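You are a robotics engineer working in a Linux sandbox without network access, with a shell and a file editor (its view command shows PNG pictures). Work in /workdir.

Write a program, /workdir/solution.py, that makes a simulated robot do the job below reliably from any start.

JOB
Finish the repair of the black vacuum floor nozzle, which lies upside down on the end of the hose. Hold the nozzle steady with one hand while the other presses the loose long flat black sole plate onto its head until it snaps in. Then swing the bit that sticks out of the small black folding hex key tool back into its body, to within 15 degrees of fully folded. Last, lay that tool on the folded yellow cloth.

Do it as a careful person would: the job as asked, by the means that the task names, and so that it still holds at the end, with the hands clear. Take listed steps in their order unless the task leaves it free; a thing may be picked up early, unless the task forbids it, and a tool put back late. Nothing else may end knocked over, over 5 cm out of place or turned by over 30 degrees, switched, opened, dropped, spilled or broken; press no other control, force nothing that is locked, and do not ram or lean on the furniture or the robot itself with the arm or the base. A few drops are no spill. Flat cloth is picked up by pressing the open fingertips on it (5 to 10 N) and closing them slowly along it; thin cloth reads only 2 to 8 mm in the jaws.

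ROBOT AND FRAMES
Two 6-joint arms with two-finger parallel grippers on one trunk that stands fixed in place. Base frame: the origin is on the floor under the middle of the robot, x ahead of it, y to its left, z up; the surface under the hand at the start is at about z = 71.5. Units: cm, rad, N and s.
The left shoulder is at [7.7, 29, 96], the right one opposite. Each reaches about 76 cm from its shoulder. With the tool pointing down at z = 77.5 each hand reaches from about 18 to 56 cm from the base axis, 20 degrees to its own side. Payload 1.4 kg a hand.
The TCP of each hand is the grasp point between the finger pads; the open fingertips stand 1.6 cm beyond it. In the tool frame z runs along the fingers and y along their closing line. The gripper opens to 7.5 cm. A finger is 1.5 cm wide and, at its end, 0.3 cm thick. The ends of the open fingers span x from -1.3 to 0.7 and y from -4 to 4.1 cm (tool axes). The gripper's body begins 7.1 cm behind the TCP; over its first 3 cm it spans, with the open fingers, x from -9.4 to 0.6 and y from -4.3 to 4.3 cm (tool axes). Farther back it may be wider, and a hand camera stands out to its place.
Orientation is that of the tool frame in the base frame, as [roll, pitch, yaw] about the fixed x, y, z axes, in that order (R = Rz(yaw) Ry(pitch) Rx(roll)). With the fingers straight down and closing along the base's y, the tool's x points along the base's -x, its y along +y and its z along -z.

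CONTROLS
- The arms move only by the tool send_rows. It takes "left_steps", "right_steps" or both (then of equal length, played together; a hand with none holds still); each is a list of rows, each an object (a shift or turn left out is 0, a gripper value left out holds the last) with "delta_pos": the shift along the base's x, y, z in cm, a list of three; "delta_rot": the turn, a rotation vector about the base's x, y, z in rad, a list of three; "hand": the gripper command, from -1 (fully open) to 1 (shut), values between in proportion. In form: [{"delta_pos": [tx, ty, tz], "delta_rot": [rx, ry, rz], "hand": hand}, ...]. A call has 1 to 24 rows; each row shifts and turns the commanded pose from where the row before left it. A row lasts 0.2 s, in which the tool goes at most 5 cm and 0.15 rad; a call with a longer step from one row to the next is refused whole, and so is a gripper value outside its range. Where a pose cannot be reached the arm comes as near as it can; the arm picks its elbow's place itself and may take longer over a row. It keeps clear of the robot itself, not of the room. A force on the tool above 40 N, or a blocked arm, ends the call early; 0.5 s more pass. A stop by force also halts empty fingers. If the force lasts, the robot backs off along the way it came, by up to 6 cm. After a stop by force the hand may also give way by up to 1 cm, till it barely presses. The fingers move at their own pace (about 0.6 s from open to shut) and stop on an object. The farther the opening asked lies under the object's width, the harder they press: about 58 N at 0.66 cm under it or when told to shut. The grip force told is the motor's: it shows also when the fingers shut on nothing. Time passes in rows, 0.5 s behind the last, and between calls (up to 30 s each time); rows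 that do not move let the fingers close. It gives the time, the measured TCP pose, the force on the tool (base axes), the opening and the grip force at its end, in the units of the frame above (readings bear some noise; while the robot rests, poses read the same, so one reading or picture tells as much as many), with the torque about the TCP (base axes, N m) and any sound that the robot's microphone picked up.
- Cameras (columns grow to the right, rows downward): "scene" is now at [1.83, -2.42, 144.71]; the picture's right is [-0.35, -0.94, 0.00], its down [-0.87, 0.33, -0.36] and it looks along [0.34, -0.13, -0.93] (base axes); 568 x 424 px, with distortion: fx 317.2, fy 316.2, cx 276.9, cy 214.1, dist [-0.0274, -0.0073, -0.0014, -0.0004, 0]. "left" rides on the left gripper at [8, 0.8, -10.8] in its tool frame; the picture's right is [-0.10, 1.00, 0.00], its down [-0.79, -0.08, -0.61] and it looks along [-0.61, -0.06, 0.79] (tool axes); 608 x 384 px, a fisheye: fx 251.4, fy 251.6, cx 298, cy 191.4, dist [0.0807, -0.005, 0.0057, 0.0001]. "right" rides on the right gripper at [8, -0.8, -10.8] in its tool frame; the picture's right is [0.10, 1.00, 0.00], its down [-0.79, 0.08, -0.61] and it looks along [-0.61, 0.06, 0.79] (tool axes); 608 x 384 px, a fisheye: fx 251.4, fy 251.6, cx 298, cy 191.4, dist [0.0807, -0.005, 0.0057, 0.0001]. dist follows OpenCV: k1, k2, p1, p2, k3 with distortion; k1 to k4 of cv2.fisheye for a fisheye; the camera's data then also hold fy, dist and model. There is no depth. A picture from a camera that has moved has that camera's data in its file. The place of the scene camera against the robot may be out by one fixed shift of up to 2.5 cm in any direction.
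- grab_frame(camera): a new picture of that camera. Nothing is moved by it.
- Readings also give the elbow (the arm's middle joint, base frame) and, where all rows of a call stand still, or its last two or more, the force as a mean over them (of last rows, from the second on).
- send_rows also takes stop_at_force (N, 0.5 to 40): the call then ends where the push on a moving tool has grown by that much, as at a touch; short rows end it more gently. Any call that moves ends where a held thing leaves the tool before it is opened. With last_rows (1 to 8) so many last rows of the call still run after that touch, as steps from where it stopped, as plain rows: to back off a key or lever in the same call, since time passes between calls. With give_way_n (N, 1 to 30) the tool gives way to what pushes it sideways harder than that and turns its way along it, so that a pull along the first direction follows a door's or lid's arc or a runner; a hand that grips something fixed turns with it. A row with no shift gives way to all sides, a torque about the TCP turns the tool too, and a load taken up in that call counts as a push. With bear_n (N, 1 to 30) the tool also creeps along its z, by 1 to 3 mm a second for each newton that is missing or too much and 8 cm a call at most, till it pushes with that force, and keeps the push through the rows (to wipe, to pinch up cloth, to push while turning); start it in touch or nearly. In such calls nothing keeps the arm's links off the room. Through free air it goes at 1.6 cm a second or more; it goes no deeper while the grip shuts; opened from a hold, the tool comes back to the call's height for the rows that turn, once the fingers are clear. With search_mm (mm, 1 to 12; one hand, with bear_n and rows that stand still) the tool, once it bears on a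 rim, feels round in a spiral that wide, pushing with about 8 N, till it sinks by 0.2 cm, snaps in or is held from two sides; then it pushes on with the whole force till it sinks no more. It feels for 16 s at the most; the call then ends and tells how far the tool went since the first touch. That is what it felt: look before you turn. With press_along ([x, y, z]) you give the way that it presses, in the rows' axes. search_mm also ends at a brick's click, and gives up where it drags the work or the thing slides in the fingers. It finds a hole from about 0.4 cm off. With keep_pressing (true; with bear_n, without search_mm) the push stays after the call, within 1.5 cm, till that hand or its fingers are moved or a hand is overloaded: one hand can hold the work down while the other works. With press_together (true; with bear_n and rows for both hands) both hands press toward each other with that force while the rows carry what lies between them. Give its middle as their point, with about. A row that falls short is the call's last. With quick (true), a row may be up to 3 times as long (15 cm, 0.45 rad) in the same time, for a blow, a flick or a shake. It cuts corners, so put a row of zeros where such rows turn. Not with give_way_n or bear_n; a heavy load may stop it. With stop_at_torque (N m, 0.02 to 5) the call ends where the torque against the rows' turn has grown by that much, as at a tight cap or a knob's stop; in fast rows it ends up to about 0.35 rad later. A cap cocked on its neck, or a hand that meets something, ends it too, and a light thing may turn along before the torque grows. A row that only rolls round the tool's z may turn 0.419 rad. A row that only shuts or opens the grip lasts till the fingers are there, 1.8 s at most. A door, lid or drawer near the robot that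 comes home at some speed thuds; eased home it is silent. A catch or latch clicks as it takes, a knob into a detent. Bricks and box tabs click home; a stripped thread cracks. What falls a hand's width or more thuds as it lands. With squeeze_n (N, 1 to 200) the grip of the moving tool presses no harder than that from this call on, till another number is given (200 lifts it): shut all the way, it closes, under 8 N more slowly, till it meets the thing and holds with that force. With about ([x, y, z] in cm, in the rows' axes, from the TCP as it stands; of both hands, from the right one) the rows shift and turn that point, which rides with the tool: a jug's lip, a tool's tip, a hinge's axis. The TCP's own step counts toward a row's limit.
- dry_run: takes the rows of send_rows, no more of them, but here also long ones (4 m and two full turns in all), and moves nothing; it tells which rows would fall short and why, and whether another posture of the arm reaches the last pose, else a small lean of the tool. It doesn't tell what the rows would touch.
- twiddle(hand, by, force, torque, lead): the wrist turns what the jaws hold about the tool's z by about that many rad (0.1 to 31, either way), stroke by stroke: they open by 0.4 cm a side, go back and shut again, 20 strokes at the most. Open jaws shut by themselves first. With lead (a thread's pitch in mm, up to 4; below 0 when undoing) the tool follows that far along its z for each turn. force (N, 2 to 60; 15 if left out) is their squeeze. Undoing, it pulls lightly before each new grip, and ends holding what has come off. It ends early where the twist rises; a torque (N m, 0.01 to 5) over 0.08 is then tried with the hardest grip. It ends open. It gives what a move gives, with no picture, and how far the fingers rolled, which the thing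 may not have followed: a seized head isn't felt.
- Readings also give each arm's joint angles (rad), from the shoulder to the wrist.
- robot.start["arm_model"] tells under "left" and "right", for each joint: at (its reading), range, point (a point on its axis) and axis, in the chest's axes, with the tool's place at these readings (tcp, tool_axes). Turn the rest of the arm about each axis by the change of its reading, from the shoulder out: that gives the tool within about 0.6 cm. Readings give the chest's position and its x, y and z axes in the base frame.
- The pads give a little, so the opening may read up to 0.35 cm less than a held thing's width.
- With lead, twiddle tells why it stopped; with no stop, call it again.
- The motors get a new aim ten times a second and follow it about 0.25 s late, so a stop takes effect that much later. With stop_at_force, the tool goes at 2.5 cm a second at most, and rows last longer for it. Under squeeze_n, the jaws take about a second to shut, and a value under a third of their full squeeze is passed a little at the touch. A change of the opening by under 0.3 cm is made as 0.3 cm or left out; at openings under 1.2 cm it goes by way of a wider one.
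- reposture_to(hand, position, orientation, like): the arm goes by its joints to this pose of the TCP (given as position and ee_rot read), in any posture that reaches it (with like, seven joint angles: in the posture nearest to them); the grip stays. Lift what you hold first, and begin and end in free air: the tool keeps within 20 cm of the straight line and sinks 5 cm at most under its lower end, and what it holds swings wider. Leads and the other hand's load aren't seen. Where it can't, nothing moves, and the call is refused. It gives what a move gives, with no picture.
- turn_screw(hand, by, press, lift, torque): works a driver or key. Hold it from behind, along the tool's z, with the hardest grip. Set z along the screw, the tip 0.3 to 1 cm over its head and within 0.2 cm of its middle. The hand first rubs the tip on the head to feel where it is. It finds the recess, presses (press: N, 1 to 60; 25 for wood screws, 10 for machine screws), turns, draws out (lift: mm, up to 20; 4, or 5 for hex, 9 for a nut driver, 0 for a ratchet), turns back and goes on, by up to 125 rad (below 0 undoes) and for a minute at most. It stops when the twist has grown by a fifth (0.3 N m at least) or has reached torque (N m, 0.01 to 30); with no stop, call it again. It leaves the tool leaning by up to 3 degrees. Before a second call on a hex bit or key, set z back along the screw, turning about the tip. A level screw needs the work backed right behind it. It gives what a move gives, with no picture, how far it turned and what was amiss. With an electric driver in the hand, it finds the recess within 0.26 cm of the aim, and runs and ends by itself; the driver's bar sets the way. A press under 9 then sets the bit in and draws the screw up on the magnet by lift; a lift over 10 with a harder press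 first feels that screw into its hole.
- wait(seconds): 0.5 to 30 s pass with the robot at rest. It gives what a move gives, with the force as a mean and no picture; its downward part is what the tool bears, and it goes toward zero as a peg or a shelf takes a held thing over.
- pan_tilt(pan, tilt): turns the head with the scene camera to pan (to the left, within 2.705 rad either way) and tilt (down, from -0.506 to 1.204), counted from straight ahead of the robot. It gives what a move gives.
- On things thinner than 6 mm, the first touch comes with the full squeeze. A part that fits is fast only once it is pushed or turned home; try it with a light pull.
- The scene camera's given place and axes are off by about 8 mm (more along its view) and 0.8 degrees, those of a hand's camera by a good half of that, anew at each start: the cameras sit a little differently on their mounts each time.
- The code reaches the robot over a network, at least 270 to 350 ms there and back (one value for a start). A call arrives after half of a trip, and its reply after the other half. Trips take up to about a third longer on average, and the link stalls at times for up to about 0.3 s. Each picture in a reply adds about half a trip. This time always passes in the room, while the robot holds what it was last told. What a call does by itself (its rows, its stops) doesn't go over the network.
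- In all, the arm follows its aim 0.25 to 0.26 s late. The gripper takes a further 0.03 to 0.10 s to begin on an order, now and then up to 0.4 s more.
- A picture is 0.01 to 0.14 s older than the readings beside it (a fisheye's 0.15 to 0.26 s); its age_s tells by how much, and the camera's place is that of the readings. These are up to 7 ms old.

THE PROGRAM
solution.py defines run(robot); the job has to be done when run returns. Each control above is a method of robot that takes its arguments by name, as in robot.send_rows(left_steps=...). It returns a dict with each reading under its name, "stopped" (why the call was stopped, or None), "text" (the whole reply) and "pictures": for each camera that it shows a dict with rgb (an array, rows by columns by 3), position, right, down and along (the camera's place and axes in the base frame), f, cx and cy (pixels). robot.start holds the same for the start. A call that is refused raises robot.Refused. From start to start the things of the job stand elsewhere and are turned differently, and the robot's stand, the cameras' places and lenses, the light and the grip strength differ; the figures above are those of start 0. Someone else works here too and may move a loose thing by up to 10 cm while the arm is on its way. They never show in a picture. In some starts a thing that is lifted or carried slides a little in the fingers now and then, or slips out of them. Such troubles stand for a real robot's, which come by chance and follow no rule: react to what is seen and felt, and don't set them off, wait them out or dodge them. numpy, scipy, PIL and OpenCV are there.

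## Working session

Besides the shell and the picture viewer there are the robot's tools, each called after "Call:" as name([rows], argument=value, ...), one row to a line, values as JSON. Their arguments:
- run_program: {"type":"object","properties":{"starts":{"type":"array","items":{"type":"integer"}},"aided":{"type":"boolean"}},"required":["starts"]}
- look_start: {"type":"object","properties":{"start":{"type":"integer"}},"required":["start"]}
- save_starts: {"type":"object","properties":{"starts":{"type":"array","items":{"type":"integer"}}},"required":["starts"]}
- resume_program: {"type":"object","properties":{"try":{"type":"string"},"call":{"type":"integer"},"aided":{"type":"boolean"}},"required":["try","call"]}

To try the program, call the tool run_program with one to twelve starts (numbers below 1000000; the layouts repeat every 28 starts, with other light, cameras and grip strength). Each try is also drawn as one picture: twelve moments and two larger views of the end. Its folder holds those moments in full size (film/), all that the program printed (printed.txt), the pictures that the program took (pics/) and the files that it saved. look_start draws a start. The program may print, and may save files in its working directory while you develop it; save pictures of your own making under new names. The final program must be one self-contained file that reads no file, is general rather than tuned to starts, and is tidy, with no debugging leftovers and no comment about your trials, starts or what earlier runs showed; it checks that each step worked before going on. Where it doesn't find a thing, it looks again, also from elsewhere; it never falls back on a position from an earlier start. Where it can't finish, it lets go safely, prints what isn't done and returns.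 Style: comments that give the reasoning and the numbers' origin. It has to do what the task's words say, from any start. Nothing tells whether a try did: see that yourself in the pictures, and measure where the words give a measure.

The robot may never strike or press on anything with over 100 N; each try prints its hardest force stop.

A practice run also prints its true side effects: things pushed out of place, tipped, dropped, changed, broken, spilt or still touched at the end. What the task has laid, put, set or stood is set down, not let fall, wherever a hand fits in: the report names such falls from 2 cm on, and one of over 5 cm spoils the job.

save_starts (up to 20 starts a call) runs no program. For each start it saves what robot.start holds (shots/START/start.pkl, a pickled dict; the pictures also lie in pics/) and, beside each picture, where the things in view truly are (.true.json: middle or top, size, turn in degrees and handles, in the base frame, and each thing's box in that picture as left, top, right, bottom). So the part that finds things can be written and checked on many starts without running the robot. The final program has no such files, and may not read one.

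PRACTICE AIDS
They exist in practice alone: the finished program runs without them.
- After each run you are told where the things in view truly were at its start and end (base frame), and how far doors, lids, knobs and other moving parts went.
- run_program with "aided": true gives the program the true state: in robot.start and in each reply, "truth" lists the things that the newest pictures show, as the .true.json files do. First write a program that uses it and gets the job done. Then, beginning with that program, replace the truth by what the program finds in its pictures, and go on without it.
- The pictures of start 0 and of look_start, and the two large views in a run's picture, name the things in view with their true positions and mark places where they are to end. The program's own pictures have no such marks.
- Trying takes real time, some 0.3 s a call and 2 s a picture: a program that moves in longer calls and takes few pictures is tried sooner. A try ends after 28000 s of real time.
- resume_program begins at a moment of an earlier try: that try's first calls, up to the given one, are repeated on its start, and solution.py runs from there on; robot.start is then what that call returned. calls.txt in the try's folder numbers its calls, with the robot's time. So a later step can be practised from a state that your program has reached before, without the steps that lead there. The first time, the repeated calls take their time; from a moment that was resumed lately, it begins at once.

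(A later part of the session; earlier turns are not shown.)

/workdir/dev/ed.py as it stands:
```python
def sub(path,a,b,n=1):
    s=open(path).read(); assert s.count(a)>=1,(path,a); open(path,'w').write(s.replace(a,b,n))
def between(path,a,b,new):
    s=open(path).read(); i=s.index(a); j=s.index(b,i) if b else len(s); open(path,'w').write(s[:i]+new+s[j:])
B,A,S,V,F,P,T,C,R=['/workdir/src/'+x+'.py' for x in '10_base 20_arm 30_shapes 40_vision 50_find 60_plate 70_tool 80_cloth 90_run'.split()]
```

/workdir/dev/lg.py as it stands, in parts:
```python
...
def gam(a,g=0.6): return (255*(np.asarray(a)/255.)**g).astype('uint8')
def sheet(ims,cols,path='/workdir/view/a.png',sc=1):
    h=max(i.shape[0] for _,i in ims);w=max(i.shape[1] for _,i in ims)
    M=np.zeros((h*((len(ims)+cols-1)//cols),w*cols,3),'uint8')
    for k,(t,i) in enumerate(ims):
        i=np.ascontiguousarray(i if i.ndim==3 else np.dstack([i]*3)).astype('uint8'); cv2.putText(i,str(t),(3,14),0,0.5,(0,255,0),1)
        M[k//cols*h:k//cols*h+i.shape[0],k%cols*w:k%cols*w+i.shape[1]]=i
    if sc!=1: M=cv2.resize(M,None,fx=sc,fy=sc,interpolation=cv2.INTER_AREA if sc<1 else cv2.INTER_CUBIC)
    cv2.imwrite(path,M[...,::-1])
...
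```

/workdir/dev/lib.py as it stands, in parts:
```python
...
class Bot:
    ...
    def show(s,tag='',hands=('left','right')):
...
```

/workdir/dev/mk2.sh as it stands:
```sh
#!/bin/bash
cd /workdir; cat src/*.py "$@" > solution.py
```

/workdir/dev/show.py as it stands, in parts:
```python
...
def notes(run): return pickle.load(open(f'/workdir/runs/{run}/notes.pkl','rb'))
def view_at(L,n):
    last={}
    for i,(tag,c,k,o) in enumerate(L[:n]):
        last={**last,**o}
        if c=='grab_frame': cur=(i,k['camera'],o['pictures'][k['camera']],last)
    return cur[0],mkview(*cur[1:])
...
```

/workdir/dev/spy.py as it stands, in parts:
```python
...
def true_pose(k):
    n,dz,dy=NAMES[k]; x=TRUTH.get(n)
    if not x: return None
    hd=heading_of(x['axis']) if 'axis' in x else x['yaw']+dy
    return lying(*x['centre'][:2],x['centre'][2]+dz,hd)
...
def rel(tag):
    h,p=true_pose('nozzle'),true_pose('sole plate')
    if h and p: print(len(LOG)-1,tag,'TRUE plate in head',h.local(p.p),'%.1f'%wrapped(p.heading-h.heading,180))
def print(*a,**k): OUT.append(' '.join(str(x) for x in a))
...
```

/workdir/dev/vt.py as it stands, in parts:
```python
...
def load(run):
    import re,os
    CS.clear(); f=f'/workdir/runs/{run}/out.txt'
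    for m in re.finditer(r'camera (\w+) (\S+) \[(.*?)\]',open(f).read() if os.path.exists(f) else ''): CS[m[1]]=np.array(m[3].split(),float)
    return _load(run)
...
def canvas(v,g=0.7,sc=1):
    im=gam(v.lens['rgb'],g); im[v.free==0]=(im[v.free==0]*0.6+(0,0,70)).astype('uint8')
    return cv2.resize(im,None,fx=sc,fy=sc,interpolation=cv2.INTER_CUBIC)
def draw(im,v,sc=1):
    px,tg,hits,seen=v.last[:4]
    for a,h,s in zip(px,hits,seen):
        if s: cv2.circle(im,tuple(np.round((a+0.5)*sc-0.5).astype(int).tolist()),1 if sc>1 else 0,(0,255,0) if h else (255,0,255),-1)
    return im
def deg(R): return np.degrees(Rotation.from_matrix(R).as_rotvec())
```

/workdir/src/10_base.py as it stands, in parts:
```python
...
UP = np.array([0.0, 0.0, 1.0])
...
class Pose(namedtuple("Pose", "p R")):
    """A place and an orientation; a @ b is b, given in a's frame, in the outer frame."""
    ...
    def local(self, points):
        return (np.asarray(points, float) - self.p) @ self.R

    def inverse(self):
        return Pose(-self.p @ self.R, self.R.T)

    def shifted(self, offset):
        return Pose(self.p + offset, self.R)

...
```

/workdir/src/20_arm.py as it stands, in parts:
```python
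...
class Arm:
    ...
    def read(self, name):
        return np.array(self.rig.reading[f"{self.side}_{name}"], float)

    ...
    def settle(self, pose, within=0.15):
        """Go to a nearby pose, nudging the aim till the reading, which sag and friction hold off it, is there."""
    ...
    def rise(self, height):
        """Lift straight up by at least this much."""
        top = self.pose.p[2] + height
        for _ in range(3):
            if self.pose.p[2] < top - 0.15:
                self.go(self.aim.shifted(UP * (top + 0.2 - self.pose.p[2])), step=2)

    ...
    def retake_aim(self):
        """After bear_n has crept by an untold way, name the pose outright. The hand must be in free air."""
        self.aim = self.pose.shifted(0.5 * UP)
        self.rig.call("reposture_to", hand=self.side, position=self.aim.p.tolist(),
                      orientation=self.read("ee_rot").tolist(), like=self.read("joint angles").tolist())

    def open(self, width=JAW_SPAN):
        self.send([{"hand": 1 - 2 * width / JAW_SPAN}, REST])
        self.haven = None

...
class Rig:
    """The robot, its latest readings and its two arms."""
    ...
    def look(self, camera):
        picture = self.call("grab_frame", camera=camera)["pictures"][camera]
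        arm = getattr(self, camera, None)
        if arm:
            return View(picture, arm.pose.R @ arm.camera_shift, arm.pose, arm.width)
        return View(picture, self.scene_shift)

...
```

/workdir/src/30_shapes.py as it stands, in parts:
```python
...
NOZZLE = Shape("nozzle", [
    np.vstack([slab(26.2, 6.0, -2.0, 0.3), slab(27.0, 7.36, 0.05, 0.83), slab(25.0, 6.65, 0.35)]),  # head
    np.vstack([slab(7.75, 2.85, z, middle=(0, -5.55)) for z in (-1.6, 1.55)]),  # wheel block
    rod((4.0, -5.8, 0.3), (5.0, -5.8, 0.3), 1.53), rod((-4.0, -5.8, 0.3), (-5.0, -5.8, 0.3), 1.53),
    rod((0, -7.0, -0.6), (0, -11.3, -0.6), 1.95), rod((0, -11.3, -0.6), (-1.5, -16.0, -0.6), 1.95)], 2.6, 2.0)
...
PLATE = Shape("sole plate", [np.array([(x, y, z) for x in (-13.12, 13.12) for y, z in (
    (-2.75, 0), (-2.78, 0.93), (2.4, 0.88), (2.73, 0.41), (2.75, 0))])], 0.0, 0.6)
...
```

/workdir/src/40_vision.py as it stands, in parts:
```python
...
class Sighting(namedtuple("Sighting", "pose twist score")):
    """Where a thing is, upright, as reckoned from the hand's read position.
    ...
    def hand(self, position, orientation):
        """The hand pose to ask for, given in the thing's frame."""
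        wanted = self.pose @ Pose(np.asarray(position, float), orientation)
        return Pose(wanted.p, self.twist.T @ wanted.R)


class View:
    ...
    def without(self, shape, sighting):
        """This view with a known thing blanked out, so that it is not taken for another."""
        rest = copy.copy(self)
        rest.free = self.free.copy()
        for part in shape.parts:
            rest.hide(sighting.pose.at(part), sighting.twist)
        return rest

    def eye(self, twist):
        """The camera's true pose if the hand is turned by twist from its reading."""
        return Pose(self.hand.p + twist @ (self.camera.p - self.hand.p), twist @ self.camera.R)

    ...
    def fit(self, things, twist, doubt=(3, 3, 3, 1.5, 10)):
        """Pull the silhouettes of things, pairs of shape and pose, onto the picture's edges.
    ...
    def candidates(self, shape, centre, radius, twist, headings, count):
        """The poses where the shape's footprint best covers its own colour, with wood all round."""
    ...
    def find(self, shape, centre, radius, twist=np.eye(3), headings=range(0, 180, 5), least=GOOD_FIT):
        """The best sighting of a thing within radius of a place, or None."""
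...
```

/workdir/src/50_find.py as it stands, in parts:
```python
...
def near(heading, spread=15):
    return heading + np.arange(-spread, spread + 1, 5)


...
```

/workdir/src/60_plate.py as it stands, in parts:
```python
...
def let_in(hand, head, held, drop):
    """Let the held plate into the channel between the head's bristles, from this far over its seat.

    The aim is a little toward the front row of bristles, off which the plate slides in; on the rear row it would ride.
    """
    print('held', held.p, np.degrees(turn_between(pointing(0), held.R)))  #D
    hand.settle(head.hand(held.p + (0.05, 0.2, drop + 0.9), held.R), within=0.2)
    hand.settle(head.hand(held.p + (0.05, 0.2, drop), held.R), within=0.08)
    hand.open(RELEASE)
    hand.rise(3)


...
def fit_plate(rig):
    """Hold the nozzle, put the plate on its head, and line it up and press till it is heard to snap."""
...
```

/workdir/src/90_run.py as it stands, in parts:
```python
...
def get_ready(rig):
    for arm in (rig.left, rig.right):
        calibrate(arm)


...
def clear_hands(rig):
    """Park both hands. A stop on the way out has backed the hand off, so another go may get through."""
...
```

```bash
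cd /workdir && cat runs/042_start3003/out.txt | head -30; cat dev/spy.py; sed -n 45,70p runs/041_start3003/calls.txt | cut -c1-200
```

```text
start [-3.25  8.23  0.2 ]
Traceback (most recent call last):
  File "solution.py", line 1302, in run
    try: (globals().get('dev_run') or _run)(Spy(robot))
         ~~~~~~~~~~~~~~~~~~~~~~~~~~~~~~~~~~^^^^^^^^^^^^
  File "solution.py", line 1314, in dev_run
    hand.settle(hand.pose.shifted(h.R@((-off[0])*0.5,DROP-off[1],1.2-off[2])),within=0.2)
    ~~~~~~~~~~~^^^^^^^^^^^^^^^^^^^^^^^^^^^^^^^^^^^^^^^^^^^^^^^^^^^^^^^^^^^^^^^^^^^^^^^^^^
  File "solution.py", line 232, in settle
    raise Trouble(f"the {self.side} hand is held {np.linalg.norm(pose.p - self.pose.p):.1f} cm off its goal")
<run_path>.Trouble: the left hand is held 1.1 cm off its goal



# ================= development only
import pickle, time, inspect, traceback, builtins
np.set_printoptions(precision=2, suppress=True, linewidth=200)
LOG=[]; TRUTH={}; NOTES=[]; OUT=[]; SEEN={}
class Spy:
    def __init__(s,r):
        s._r=r; s.Refused=r.Refused; s.start=r.start; LOG.append(('start','start',{},r.start)); s.see(r.start)
    def see(s,o):
        t=o.get('truth')
        if isinstance(t,dict): t=t.get('things')
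        for x in t or []: TRUTH[x['name']]=x; SEEN[x['name']]=len(LOG)
    def __getattr__(s,n):
        f=getattr(s._r,n)
        def g(**k):
            fr=sys._getframe(1); names=[]
            while fr and len(names)<2:
                if fr.f_code.co_name not in('call','look','send','follow','go','g'): names.append(fr.f_code.co_name)
                fr=fr.f_back
            o=f(**k); q=dict(o)
            if n!='grab_frame': q.pop('pictures',None)
            LOG.append(('<'.join(names),n,k,q)); s.see(o)
            if o.get('heard') or o.get('stopped'): print(len(LOG)-1,'!!',names,o.get('heard'),o.get('stopped'))
            return o
        return g
import sys
NAMES={'nozzle':('nozzle head',1.3,79),'sole plate':('nozzle sole plate',-0.5,79),'hex key tool':('folding hex key tool',0,90),'cloth':('folded cleaning cloth',1,0)}
def true_pose(k):
    n,dz,dy=NAMES[k]; x=TRUTH.get(n)
    if not x: return None
    hd=heading_of(x['axis']) if 'axis' in x else x['yaw']+dy
    return lying(*x['centre'][:2],x['centre'][2]+dz,hd)
def note(tag,s,k):
    NOTES.append((len(LOG),tag,k,tuple(s.pose),s.twist,s.score))
    t=true_pose(k); e=''
    if t: e='err %s %.1f'%(t.local(s.pose.p),wrapped(s.pose.heading-t.heading,180))
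    print(len(LOG)-1,tag,k,'%.2f'%s.score,s.pose.p,'%.1f'%s.pose.heading,'tw',np.degrees(Rotation.from_matrix(s.pose.R.T@s.twist@s.pose.R).as_rotvec()).round(1),e)
def rel(tag):
    h,p=true_pose('nozzle'),true_pose('sole plate')
    if h and p: print(len(LOG)-1,tag,'TRUE plate in head',h.local(p.p),'%.1f'%wrapped(p.heading-h.heading,180))
def print(*a,**k): OUT.append(' '.join(str(x) for x in a))
def bit(tag):
    b=TRUTH.get('fold-out cross-head bit'); t=TRUTH.get('folding hex key tool')
    if t: print(len(LOG)-1,tag,'TRUE bit',b and b['now'],(t['centre'],t['yaw'],t['tilt']))
_run=run
def run(robot):
    try: (globals().get('dev_run') or _run)(Spy(robot))
    except Exception: print(traceback.format_exc())
    pickle.dump(LOG,open('log.pkl','wb')); pickle.dump(NOTES,open('notes.pkl','wb')); open('out.txt','w').write('\n'.join(OUT)+'\n')
    builtins.print('\n'.join(x for x in OUT if x.startswith(('Done','Not done','snapping','folding','laying','parking','Trace'))))
45 71.7 s send_rows
46 73.0 s send_rows
47 74.2 s send_rows
48 76.1 s send_rows
49 78.4 s send_rows
50 79.7 s send_rows
51 81.0 s send_rows
52 82.5 s send_rows
53 83.9 s send_rows
54 85.2 s send_rows
55 85.6 s grab_frame
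56 87.9 s send_rows
57 89.1 s send_rows
58 90.4 s send_rows
59 91.6 s send_rows
60 92.9 s send_rows
61 94.4 s send_rows
62 95.9 s send_rows
63 97.2 s send_rows
64 98.5 s send_rows
65 98.8 s dry_run
66 101.5 s send_rows
67 101.8 s grab_frame
68 102.6 s dry_run
69 105.1 s send_rows
70 106.8 s send_rows
```

View /workdir/runs/042_start3003/film.png

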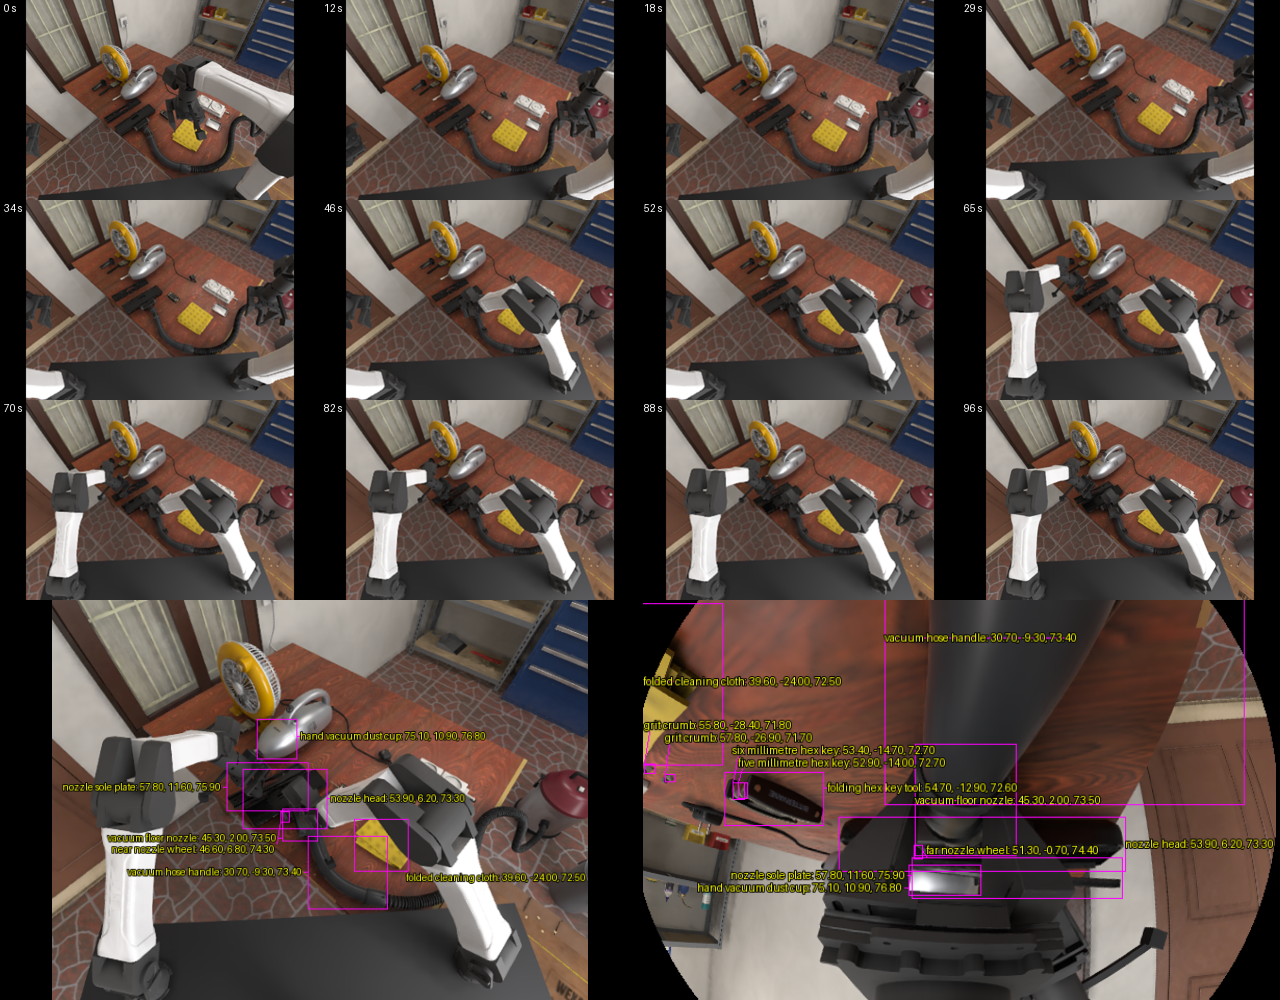

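```bash
cd /workdir && cat > dev/heldz.py <<'E'
import pickle,glob,sys,numpy as np
np.set_printoptions(precision=2,suppress=True,linewidth=200)
for d in sorted(glob.glob('runs/04[01]_*')+glob.glob('runs/03[2-8]_*')):
    try: L=pickle.load(open(d+'/log.pkl','rb')); N=pickle.load(open(d+'/notes.pkl','rb'))
    except Exception as e: continue
    for n,tag,k,pose,tw,sc in N:
        if tag=='held':
            o=L[n-1][3]; t=o.get('truth')
            if isinstance(t,dict): t=t.get('things')
            if not t: continue
            T={x['name']:x for x in t}
            p=T.get('nozzle sole plate')
            if p: print(d[5:],n,'true z',round(p['centre'][2]-0.5-74.1,2),'tilt',p.get('tilt'),'seen z',round(pose[0][2]-74.1,2),'hand z',round(o['left_position'][2]-71.5-1.6-2.6,2), p.get('axis'))
E
python3 dev/heldz.py; grep -h "nozzle head turns" runs/041*/*.txt | cut -c1-160 | head
```

```text
Traceback (most recent call last):
  File "/workdir/dev/heldz.py", line 13, in <module>
    if p: print(d[5:],n,'true z',round(p['centre'][2]-0.5-74.1,2),'tilt',p.get('tilt'),'seen z',round(pose[0][2]-74.1,2),'hand z',round(o['left_position'][2]-71.5-1.6-2.6,2), p.get('axis'))
                                                                                                                                        ~^^^^^^^^^^^^^^^^^
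KeyError: 'left_position'
```

```bash
cd /workdir && sed -i "s/round(o\['left_position'\]\[2\]-71.5-1.6-2.6,2)/round(L[n-2][3]['left_position'][2]-71.5-1.6-2.6,2)/" dev/heldz.py && python3 dev/heldz.py; ls runs/041_start3003
```

```text
032_start0 38 true z 1.3 tilt 1 seen z 1.59 hand z 1.69 None
032_start14 48 true z 0.7 tilt 3 seen z 0.19 hand z 0.99 None
032_start2 39 true z 1.4 tilt 1 seen z 1.37 hand z 1.32 None
032_start23 37 true z 0.1 tilt 3 seen z 0.71 hand z 1.27 None
032_start5 44 true z 1.6 tilt 2 seen z 1.34 hand z 1.21 None
032_start9 44 true z 2.0 tilt 1 seen z 2.0 hand z 1.62 None
033_start1 41 true z 0.5 tilt 1 seen z 0.88 hand z 1.26 None
033_start16 41 true z 1.4 tilt 1 seen z 1.27 hand z 1.45 None
033_start27 42 true z 1.9 tilt 1 seen z 1.61 hand z 1.45 None
033_start3 40 true z 0.1 tilt 4 seen z -0.11 hand z 0.89 None
033_start6 42 true z 0.9 tilt 1 seen z 1.22 hand z 1.23 None
033_start9 40 true z 1.8 tilt 1 seen z 1.88 hand z 1.51 None
035_start12 57 true z 0.6 tilt 1 seen z 0.75 hand z 1.06 None
035_start17 61 true z 1.0 tilt 1 seen z 0.57 hand z 0.84 None
035_start4 58 true z 0.7 tilt 1 seen z 0.83 hand z 1.3 None
035_start6 57 true z 1.1 tilt 4 seen z 1.42 hand z 1.42 None
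035_start7 57 true z 1.6 tilt 1 seen z 0.82 hand z 0.89 None
035_start8 57 true z 1.2 tilt 1 seen z 1.13 hand z 1.54 None
036_start1010 128 true z 0.2 tilt 4 seen z 0.03 hand z 0.55 None
036_start1013 59 true z 1.4 tilt 2 seen z 0.38 hand z 0.49 None
036_start1015 57 true z 1.2 tilt 1 seen z 0.32 hand z 0.63 None
036_start1018 57 true z 0.5 tilt 1 seen z 0.8 hand z 1.3 None
036_start1019 53 true z 0.3 tilt 3 seen z -0.03 hand z 0.66 None
036_start1020 52 true z 0.1 tilt 4 seen z 0.3 hand z 0.9 None
036_start1024 56 true z 0.8 tilt 1 seen z 0.65 hand z 1.0 None
036_start17 58 true z 1.6 tilt 1 seen z 1.1 hand z 1.3 None
040_start13 57 true z -0.2 tilt 5 seen z -0.79 hand z -0.02 None
040_start18 51 true z 0.3 tilt 4 seen z 0.62 hand z 1.35 None
040_start19 62 true z 1.1 tilt 1 seen z 1.32 hand z 1.61 None
040_start2013 57 true z 0.5 tilt 0 seen z 0.11 hand z 0.43 None
040_start24 60 true z 0.6 tilt 0 seen z 0.62 hand z 0.82 None
040_start26 53 true z 0.9 tilt 0 seen z 0.38 hand z 0.64 None
041_start15 58 true z 0.4 tilt 4 seen z -0.25 hand z 0.56 None
041_start20 98 true z 0.2 tilt 3 seen z 0.14 hand z 0.91 None
041_start2013 57 true z 0.9 tilt 1 seen z 0.26 hand z 0.67 None
041_start25 59 true z 1.6 tilt 1 seen z 1.29 hand z 1.39 None
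041_start3001 60 true z 1.4 tilt 1 seen z 0.5 hand z 0.55 None
041_start3002 59 true z 0.6 tilt 1 seen z 0.92 hand z 1.11 None
041_start3003 56 true z 0.2 tilt 6 seen z -0.77 hand z 0.07 None
041_start3004 55 true z 1.3 tilt 1 seen z 1.26 hand z 1.57 None
calls.txt
film
film.png
log.pkl
notes.pkl
out.txt
pics
printed.txt
solution.py
```

```bash
cd /workdir && cat > /tmp/e.py <<'E'
exec(open('dev/ed.py').read())
sub(P,"""    hand.settle(head.hand(held.p + (0.05, 0.2, drop + 0.9), held.R), within=0.2)
    hand.settle(head.hand(held.p + (0.05, 0.2, drop), held.R), within=0.08)
""","""    seat = head.hand(held.p + (0.05, 0.2, drop), held.R)
    over = seat.shifted(0.9 * UP)
    hand.settle(Pose(np.r_[hand.pose.p[:2], over.p[2]], over.R), within=0.3)  # level first, as its far end may droop
    hand.settle(over, within=0.2)
    hand.settle(seat, within=0.08)
""")
E
python3 /tmp/e.py && cat > dev/r4.py <<'E'

DROP=5.2
def dev_run(robot):
    rig=Rig(robot); hand=rig.left
    rig.right.haven=rig.right.aim
    h,p=true_pose('nozzle'),true_pose('sole plate')
    off=h.local(p.p); print('start',off)
    hand.retake_aim()
    hand.rise(1.7-off[2])
    hand.settle(hand.pose.shifted(h.R@((-off[0])*(1-DROP/off[1]),DROP-off[1],0)),within=0.2)
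    rig.look('left'); rel('before')
    hand.open(7.0); hand.rise(4)
    rig.look('left'); rel('dropped'); print(TRUTH['nozzle sole plate'])
    clear_hands(rig); get_ready(rig)
    for k in range(3):
        try: fit_plate(rig); print('Done'); break
        except Trouble as t: print('snapping',t); rel('now'); print(TRUTH['nozzle sole plate'])
        clear_hands(rig)
E
dev/mk2.sh dev/spy.py dev/r4.py
```

```text
(no output)
```

Call:
resume_program(try="041_start3003", call=55, aided=true)

```text
start 3003: the program ran to its end; ended at 217 s after 73 calls; force stops 0; side effects: none; picture: runs/043_start3003/film.png
truly, at the start (base frame, cm): vacuum floor nozzle middle [45.2, 2.1, 73.5], turned 105.0 degrees; nozzle head middle [53.7, 6.5, 72.8], turned to 0.0 degrees (shut -14.0, open 14.0); fold-out cross-head bit middle [58.9, -9.7, 72.5], turned to 178.0 degrees (shut 0.0, open 180.0); folding hex key tool middle [54.7, -12.9, 72.6], turned -51.0 degrees; folded cleaning cloth middle [39.6, -24.0, 72.5], turned -135.0 degrees; vacuum hose handle middle [30.8, -9.4, 73.4], turned 105.0 degrees; far nozzle wheel middle [51.4, -0.5, 74.4], turned to 0.0 degrees (shut 0.0, open 360.0); near nozzle wheel middle [46.4, 6.9, 74.4], turned to 0.0 degrees (shut 0.0, open 360.0); steel parts dish middle [44.2, -40.7, 72.3], turned -131.0 degrees
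truly, at the end (base frame, cm): vacuum floor nozzle middle [45.2, 2.3, 73.5], turned 105.0 degrees; nozzle head middle [53.7, 6.6, 72.8], turned to -0.0 degrees (shut -14.0, open 14.0); folding hex key tool middle [54.7, -12.9, 72.6], turned -51.0 degrees; folded cleaning cloth middle [39.6, -24.0, 72.5], turned -135.0 degrees; steel parts dish middle [44.2, -40.7, 72.3], turned -131.0 degrees; plastic chip middle [15.2, -22.7, 71.6], turned -165.0 degrees; vacuum hose handle middle [30.8, -9.3, 73.4], turned 105.0 degrees; six millimetre hex key middle [53.4, -14.7, 72.7], turned to 0.0 degrees (shut 0.0, open 180.0); five millimetre hex key middle [52.9, -14.0, 72.7], turned to 0.0 degrees (shut 0.0, open 180.0)
truly, parts that move: nozzle head turns from -14 (shut) to 14 (open) degrees: 0 at the start, 0 to 0 on the way, -0 at the end; fold-out cross-head bit turns from 0 (shut) to 180 (open) degrees: 178 at the start, 178 to 178 on the way, 178 at the end; far nozzle wheel turns from 0 (shut) to 360 (open) degrees: 0 at the start, 0 to 0 on the way, 0 at the end; near nozzle wheel turns from 0 (shut) to 360 (open) degrees: 0 at the start, 0 to 0 on the way, 0 at the end; five millimetre hex key turns from 0 (shut) to 180 (open) degrees: 0 at the start, 0 to 0 on the way, 0 at the end; six millimetre hex key turns from 0 (shut) to 180 (open) degrees: 0 at the start, 0 to 0 on the way, 0 at the end; four millimetre hex key turns from 0 (shut) to 180 (open) degrees: 0 at the start, 0 to 0 on the way, 0 at the end; three millimetre hex key turns from 0 (shut) to 180 (open) degrees: 0 at the start, 0 to 0 on the way, 0 at the end
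snapping the right hand does not see the nozzle near [53.  6. 74.]
snapping the right hand does not see the nozzle near [53.  7. 74.]
snapping the right hand does not see the nozzle near [53.  7. 74.]
```

```bash
cd /workdir && cat runs/043_start3003/out.txt | cut -c1-260; cat dev/show.py; python3 dev/show.py 043_start3003 3
```

```text
start [-3.25  8.23  0.2 ]
7 before TRUE plate in head [-2.5  4.7  1.8] -0.0
11 dropped TRUE plate in head [-2.9   6.42 -1.4 ] 1.0
{'name': 'nozzle sole plate', 'centre': [57.4, 12.6, 73.2], 'size': [10.4, 26.8, 1.0], 'yaw': -134.0, 'tilt': 26, 'foot_top_z': [69.3, 77.0]}
camera left 0.61 [0.56 0.8  0.37]
camera right 0.6 [-0.02  0.21 -0.07]
38 scene nozzle 0.70 [52.91  6.4  73.93] -55.7 tw [ 0. -0. -0.] err [-0.28 -0.76 -0.17] 0.3
40 scene sole plate 0.99 [56.48 12.56 71.39] 123.9 tw [-0.  0.  0.] err [-0.43 -1.06 -0.11] -0.1
snapping the right hand does not see the nozzle near [53.  6. 74.]
45 now TRUE plate in head [-2.96  6.7  -2.6 ] -0.0
{'name': 'nozzle sole plate', 'centre': [57.6, 12.8, 72.0], 'size': [10.4, 26.8, 1.0], 'yaw': -135.0, 'tilt': 0, 'foot_top_z': [71.5, 72.5]}
53 scene nozzle 0.67 [52.8   6.58 74.01] -55.5 tw [ 0. -0.  0.] err [-0.49 -0.75 -0.09] 0.5
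55 scene sole plate 1.00 [56.54 12.53 71.35] 124.0 tw [-0.  0.  0.] err [-0.37 -1.03 -0.15] -0.0
snapping the right hand does not see the nozzle near [53.  7. 74.]
60 now TRUE plate in head [-2.96  6.7  -2.6 ] -0.0
{'name': 'nozzle sole plate', 'centre': [57.6, 12.8, 72.0], 'size': [10.4, 26.8, 1.0], 'yaw': -135.0, 'tilt': 0, 'foot_top_z': [71.5, 72.5]}
64 scene nozzle 0.66 [52.81  6.62 74.04] -55.4 tw [ 0. -0. -0.] err [-0.51 -0.72 -0.06] 0.5
66 scene sole plate 0.97 [56.52 12.52 71.35] 124.1 tw [-0.  0.  0.] err [-0.37 -1.06 -0.15] 0.1
snapping the right hand does not see the nozzle near [53.  7. 74.]
71 now TRUE plate in head [-2.96  6.7  -2.6 ] -0.0
{'name': 'nozzle sole plate', 'centre': [57.6, 12.8, 72.0], 'size': [10.4, 26.8, 1.0], 'yaw': -135.0, 'tilt': 0, 'foot_top_z': [71.5, 72.5]}
"""python3 dev/show.py RUN cols [tags]: pictures of notes with the noted pose drawn"""
exec(open('/workdir/dev/vt.py').read())
def notes(run): return pickle.load(open(f'/workdir/runs/{run}/notes.pkl','rb'))
def view_at(L,n):
    last={}
    for i,(tag,c,k,o) in enumerate(L[:n]):
        last={**last,**o}
        if c=='grab_frame': cur=(i,k['camera'],o['pictures'][k['camera']],last)
    return cur[0],mkview(*cur[1:])
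SH={'H':NOZZLE,'P':PLATE,'T':TOOL,'nozzle':NOZZLE,'sole plate':PLATE,'hex key tool':TOOL,'cloth':CLOTH}
def overlay(im,v,shape,pose,tw,sc=1,col=(0,255,0)):
    pts=v.outline([pose.at(q) for q in shape.parts],tw,0.4)[0]
    for a in v.pixels(pts,tw): cv2.circle(im,tuple(np.round((a+0.5)*sc-0.5).astype(int).tolist()),1 if sc>1 else 0,col,-1)
if __name__=='__main__':
    run=sys.argv[1]; L=load(run); ims={}
    for n,tag,k,pose,tw,sc in notes(run):
        if sys.argv[3:] and tag not in sys.argv[3:]: continue
        i,v=view_at(L,n)
        if i not in ims: ims[i]=(f'{i} {tag}',gam(v.lens['rgb'],0.65))
        overlay(ims[i][1],v,SH[k],Pose(*pose),tw)
    sheet(list(ims.values()),int(sys.argv[2]))
```

```bash
cd /workdir && cat dev/vt.py; ls runs/043_start3003/pics
```

```text
import sys; sys.path.insert(0,'/workdir/dev'); sys.path.insert(0,'/workdir')
from lg import *
import glob
exec(''.join(open(f).read() for f in sorted(glob.glob('/workdir/src/*.py'))))
CS={}; _load=load
def load(run):
    import re,os
    CS.clear(); f=f'/workdir/runs/{run}/out.txt'
    for m in re.finditer(r'camera (\w+) (\S+) \[(.*?)\]',open(f).read() if os.path.exists(f) else ''): CS[m[1]]=np.array(m[3].split(),float)
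    return _load(run)
def mkview(c,p,r):
    if c=='scene': return View(p,np.zeros(3))
    h=Pose(np.array(r[c+'_position'],float),Rotation.from_euler('xyz',r[c+'_ee_rot']).as_matrix())
    return View(p,h.R@CS.get(c,np.zeros(3)),h,r[c+'_width'])
def truths(run):
    T={}
    for t,c,p,r in pics(run):
        th=r['truth']; th=th['things'] if isinstance(th,dict) else th
        for x in th: T.setdefault(x['name'],x)
    h=T['nozzle head']; H=lying(*h['centre'][:2],74.1,heading_of(h['axis'])); t=T['folding hex key tool']
    return H,H@lying(-1.8,12.4,-2.6,0),lying(*t['centre'],t['yaw']+90)
def canvas(v,g=0.7,sc=1):
    im=gam(v.lens['rgb'],g); im[v.free==0]=(im[v.free==0]*0.6+(0,0,70)).astype('uint8')
    return cv2.resize(im,None,fx=sc,fy=sc,interpolation=cv2.INTER_CUBIC)
def draw(im,v,sc=1):
    px,tg,hits,seen=v.last[:4]
    for a,h,s in zip(px,hits,seen):
        if s: cv2.circle(im,tuple(np.round((a+0.5)*sc-0.5).astype(int).tolist()),1 if sc>1 else 0,(0,255,0) if h else (255,0,255),-1)
    return im
def deg(R): return np.degrees(Rotation.from_matrix(R).as_rotvec())
071_left.json
071_left.png
079_left.json
079_left.png
084_left.json
084_left.png
099_left.json
099_left.png
101_left.json
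101_left.png
104_left.json
104_left.png
108_right.json
108_right.png
111_right.json
111_right.png
113_right.json
113_right.png
117_scene.json
117_scene.png
119_scene.json
119_scene.png
125_right.json
125_right.png
130_right.json
130_right.png
135_scene.json
135_scene.png
137_scene.json
137_scene.png
142_right.json
142_right.png
147_scene.json
147_scene.png
149_scene.json
149_scene.png
154_right.json
154_right.png
```

```bash
cd /workdir && python3 - <<'E'
exec(open('dev/vt.py').read())
ims=[(n,gam(cv2.imread(f'runs/043_start3003/pics/{n}.png')[...,::-1].copy(),0.6)) for n in ['079_left','084_left','117_scene','125_right']]
sheet(ims,2)
E
```

```text
(no output)
```

View /workdir/view/a.png

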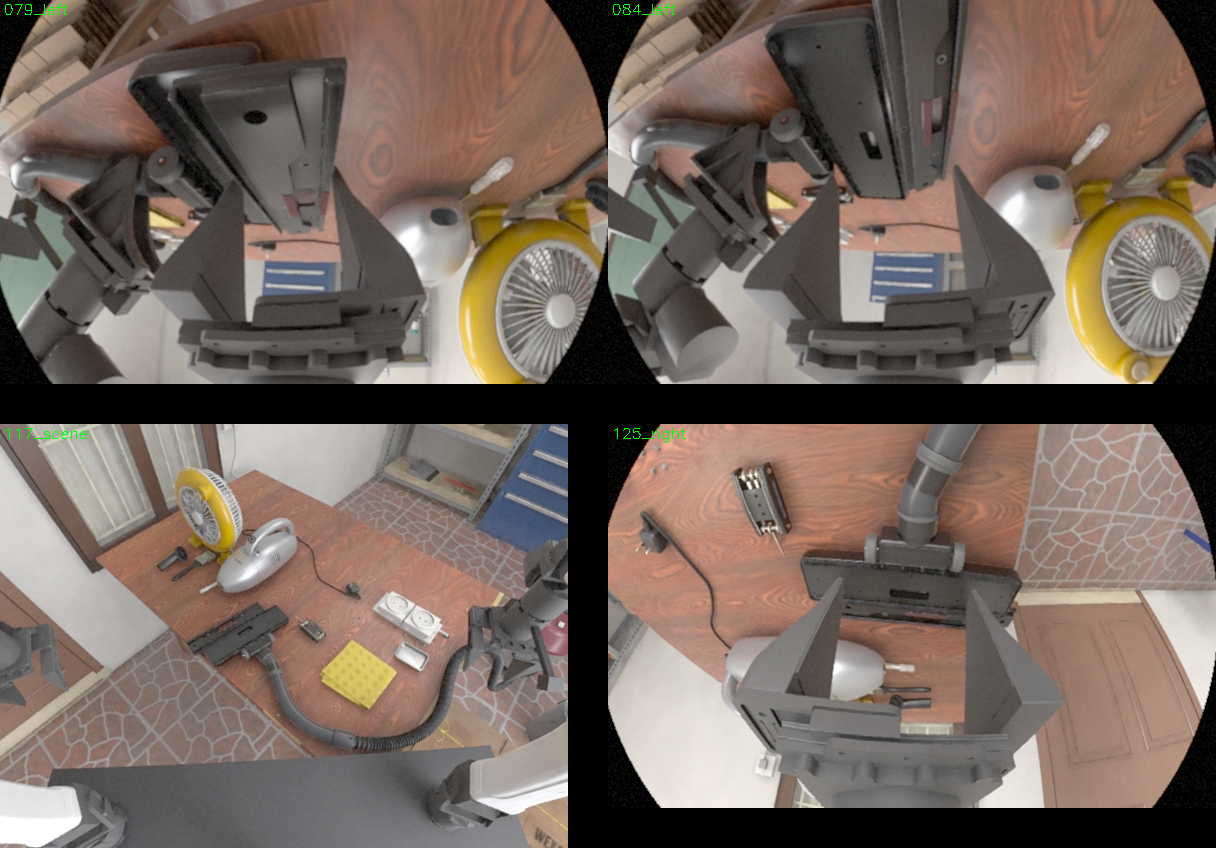

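```bash
cd /workdir && python3 - <<'E'
exec(open('dev/vt.py').read())
run='043_start3003'; L=load(run)
exec(open('dev/show.py').read().split("if __name__")[0].split('\n',2)[2])
N=notes(run)
rough=Sighting(Pose(*N[0][3]),N[0][4],1); loose=Sighting(Pose(*N[1][3]),N[1][4],1)
idx=[i for i,x in enumerate(L) if x[1]=='grab_frame' and x[2]['camera']=='right']
print(idx)
ims=[]
for i in idx[3:]:
    _,v=view_at(L,i+1)
    w=v.without(PLATE,loose)
    f=w.find(NOZZLE,rough.pose.p,12,np.eye(3),near(rough.pose.heading,30),0.1)
    print('blank',f and (f.score,f.pose.p,f.pose.heading,deg(f.twist)))
    c=w.candidates(NOZZLE,rough.pose.p,12,np.eye(3),near(rough.pose.heading,30),3)
    print([(round(x.score,2),x.pose.p,x.pose.heading) for x in c])
    w.fit([(NOZZLE,c[0].pose)],np.eye(3))
    ims.append(('b',draw(canvas(w,0.6),w)))
    rel=rough.pose.inverse()@loose.pose
    f=v.fit([(NOZZLE,c[0].pose),(PLATE,c[0].pose@rel)],np.eye(3))
    print('joint',[(round(x.score,2),x.pose.p,x.pose.heading) for x in f],deg(f[0].twist))
    ims.append(('j',draw(canvas(v,0.6),v)))
sheet(ims[:4],2)
E
```

```text
[31, 33, 35, 45, 49, 60, 71]
blank (np.float64(0.3308270676691729), array([56.27, 10.65, 74.46]), np.float64(-45.36399273031114), array([-4.28, -3.84,  1.9 ]))
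[(np.float32(0.43), array([52.  ,  7.99, 74.1 ]), np.float64(-55.69286726110354)), (np.float32(0.33), array([52.  , 13.49, 74.1 ]), np.float64(-25.69286726110353)), (np.float32(0.33), array([48.  , 13.49, 74.1 ]), np.float64(-85.69286726110353))]
joint [(np.float64(0.59), array([53.65,  8.21, 74.22]), np.float64(-53.87977763353585)), (np.float64(0.95), array([57.48, 14.5 , 71.62]), np.float64(125.9257198010431))] [-1.8  -0.77 -0.17]
blank (np.float64(0.6402877697841727), array([53.46,  8.29, 74.09]), np.float64(-53.46403820637805), array([-1.61, -0.39,  0.29]))
[(np.float32(0.44), array([52.  ,  8.49, 74.1 ]), np.float64(-50.69286726110353)), (np.float32(0.36), array([53.  ,  5.49, 74.1 ]), np.float64(-40.69286726110353)), (np.float32(0.34), array([51.5 , 14.99, 74.1 ]), np.float64(-85.69286726110353))]
joint [(np.float64(0.66), array([53.41,  8.32, 74.09]), np.float64(-53.28389335538078)), (np.float64(0.76), array([57.13, 15.1 , 71.49]), np.float64(125.08021195247565))] [-1.61 -0.4   0.47]
blank (np.float64(0.553030303030303), array([53.6 ,  8.27, 74.21]), np.float64(-53.85511182911965), array([-1.83, -0.69, -0.15]))
[(np.float32(0.43), array([52.  ,  7.99, 74.1 ]), np.float64(-55.69286726110354)), (np.float32(0.33), array([51.5 , 13.49, 74.1 ]), np.float64(-25.69286726110353)), (np.float32(0.32), array([48.  , 13.99, 74.1 ]), np.float64(-85.69286726110353))]
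joint [(np.float64(0.56), array([53.61,  8.26, 74.21]), np.float64(-53.88406495722762)), (np.float64(0.95), array([57.39, 14.55, 71.61]), np.float64(125.8982758772196))] [-1.83 -0.72 -0.18]
blank (np.float64(0.518796992481203), array([53.62,  8.21, 74.18]), np.float64(-53.78687002856149), array([-1.94, -0.53, -0.16]))
[(np.float32(0.44), array([52.5 ,  7.99, 74.1 ]), np.float64(-55.69286726110354)), (np.float32(0.33), array([51.5 , 13.49, 74.1 ]), np.float64(-25.69286726110353)), (np.float32(0.33), array([48.  , 13.99, 74.1 ]), np.float64(-85.69286726110353))]
joint [(np.float64(0.53), array([53.65,  8.22, 74.2 ]), np.float64(-53.834229586514354)), (np.float64(0.95), array([57.43, 14.46, 71.6 ]), np.float64(125.67088258261677))] [-1.89 -0.62 -0.19]
```

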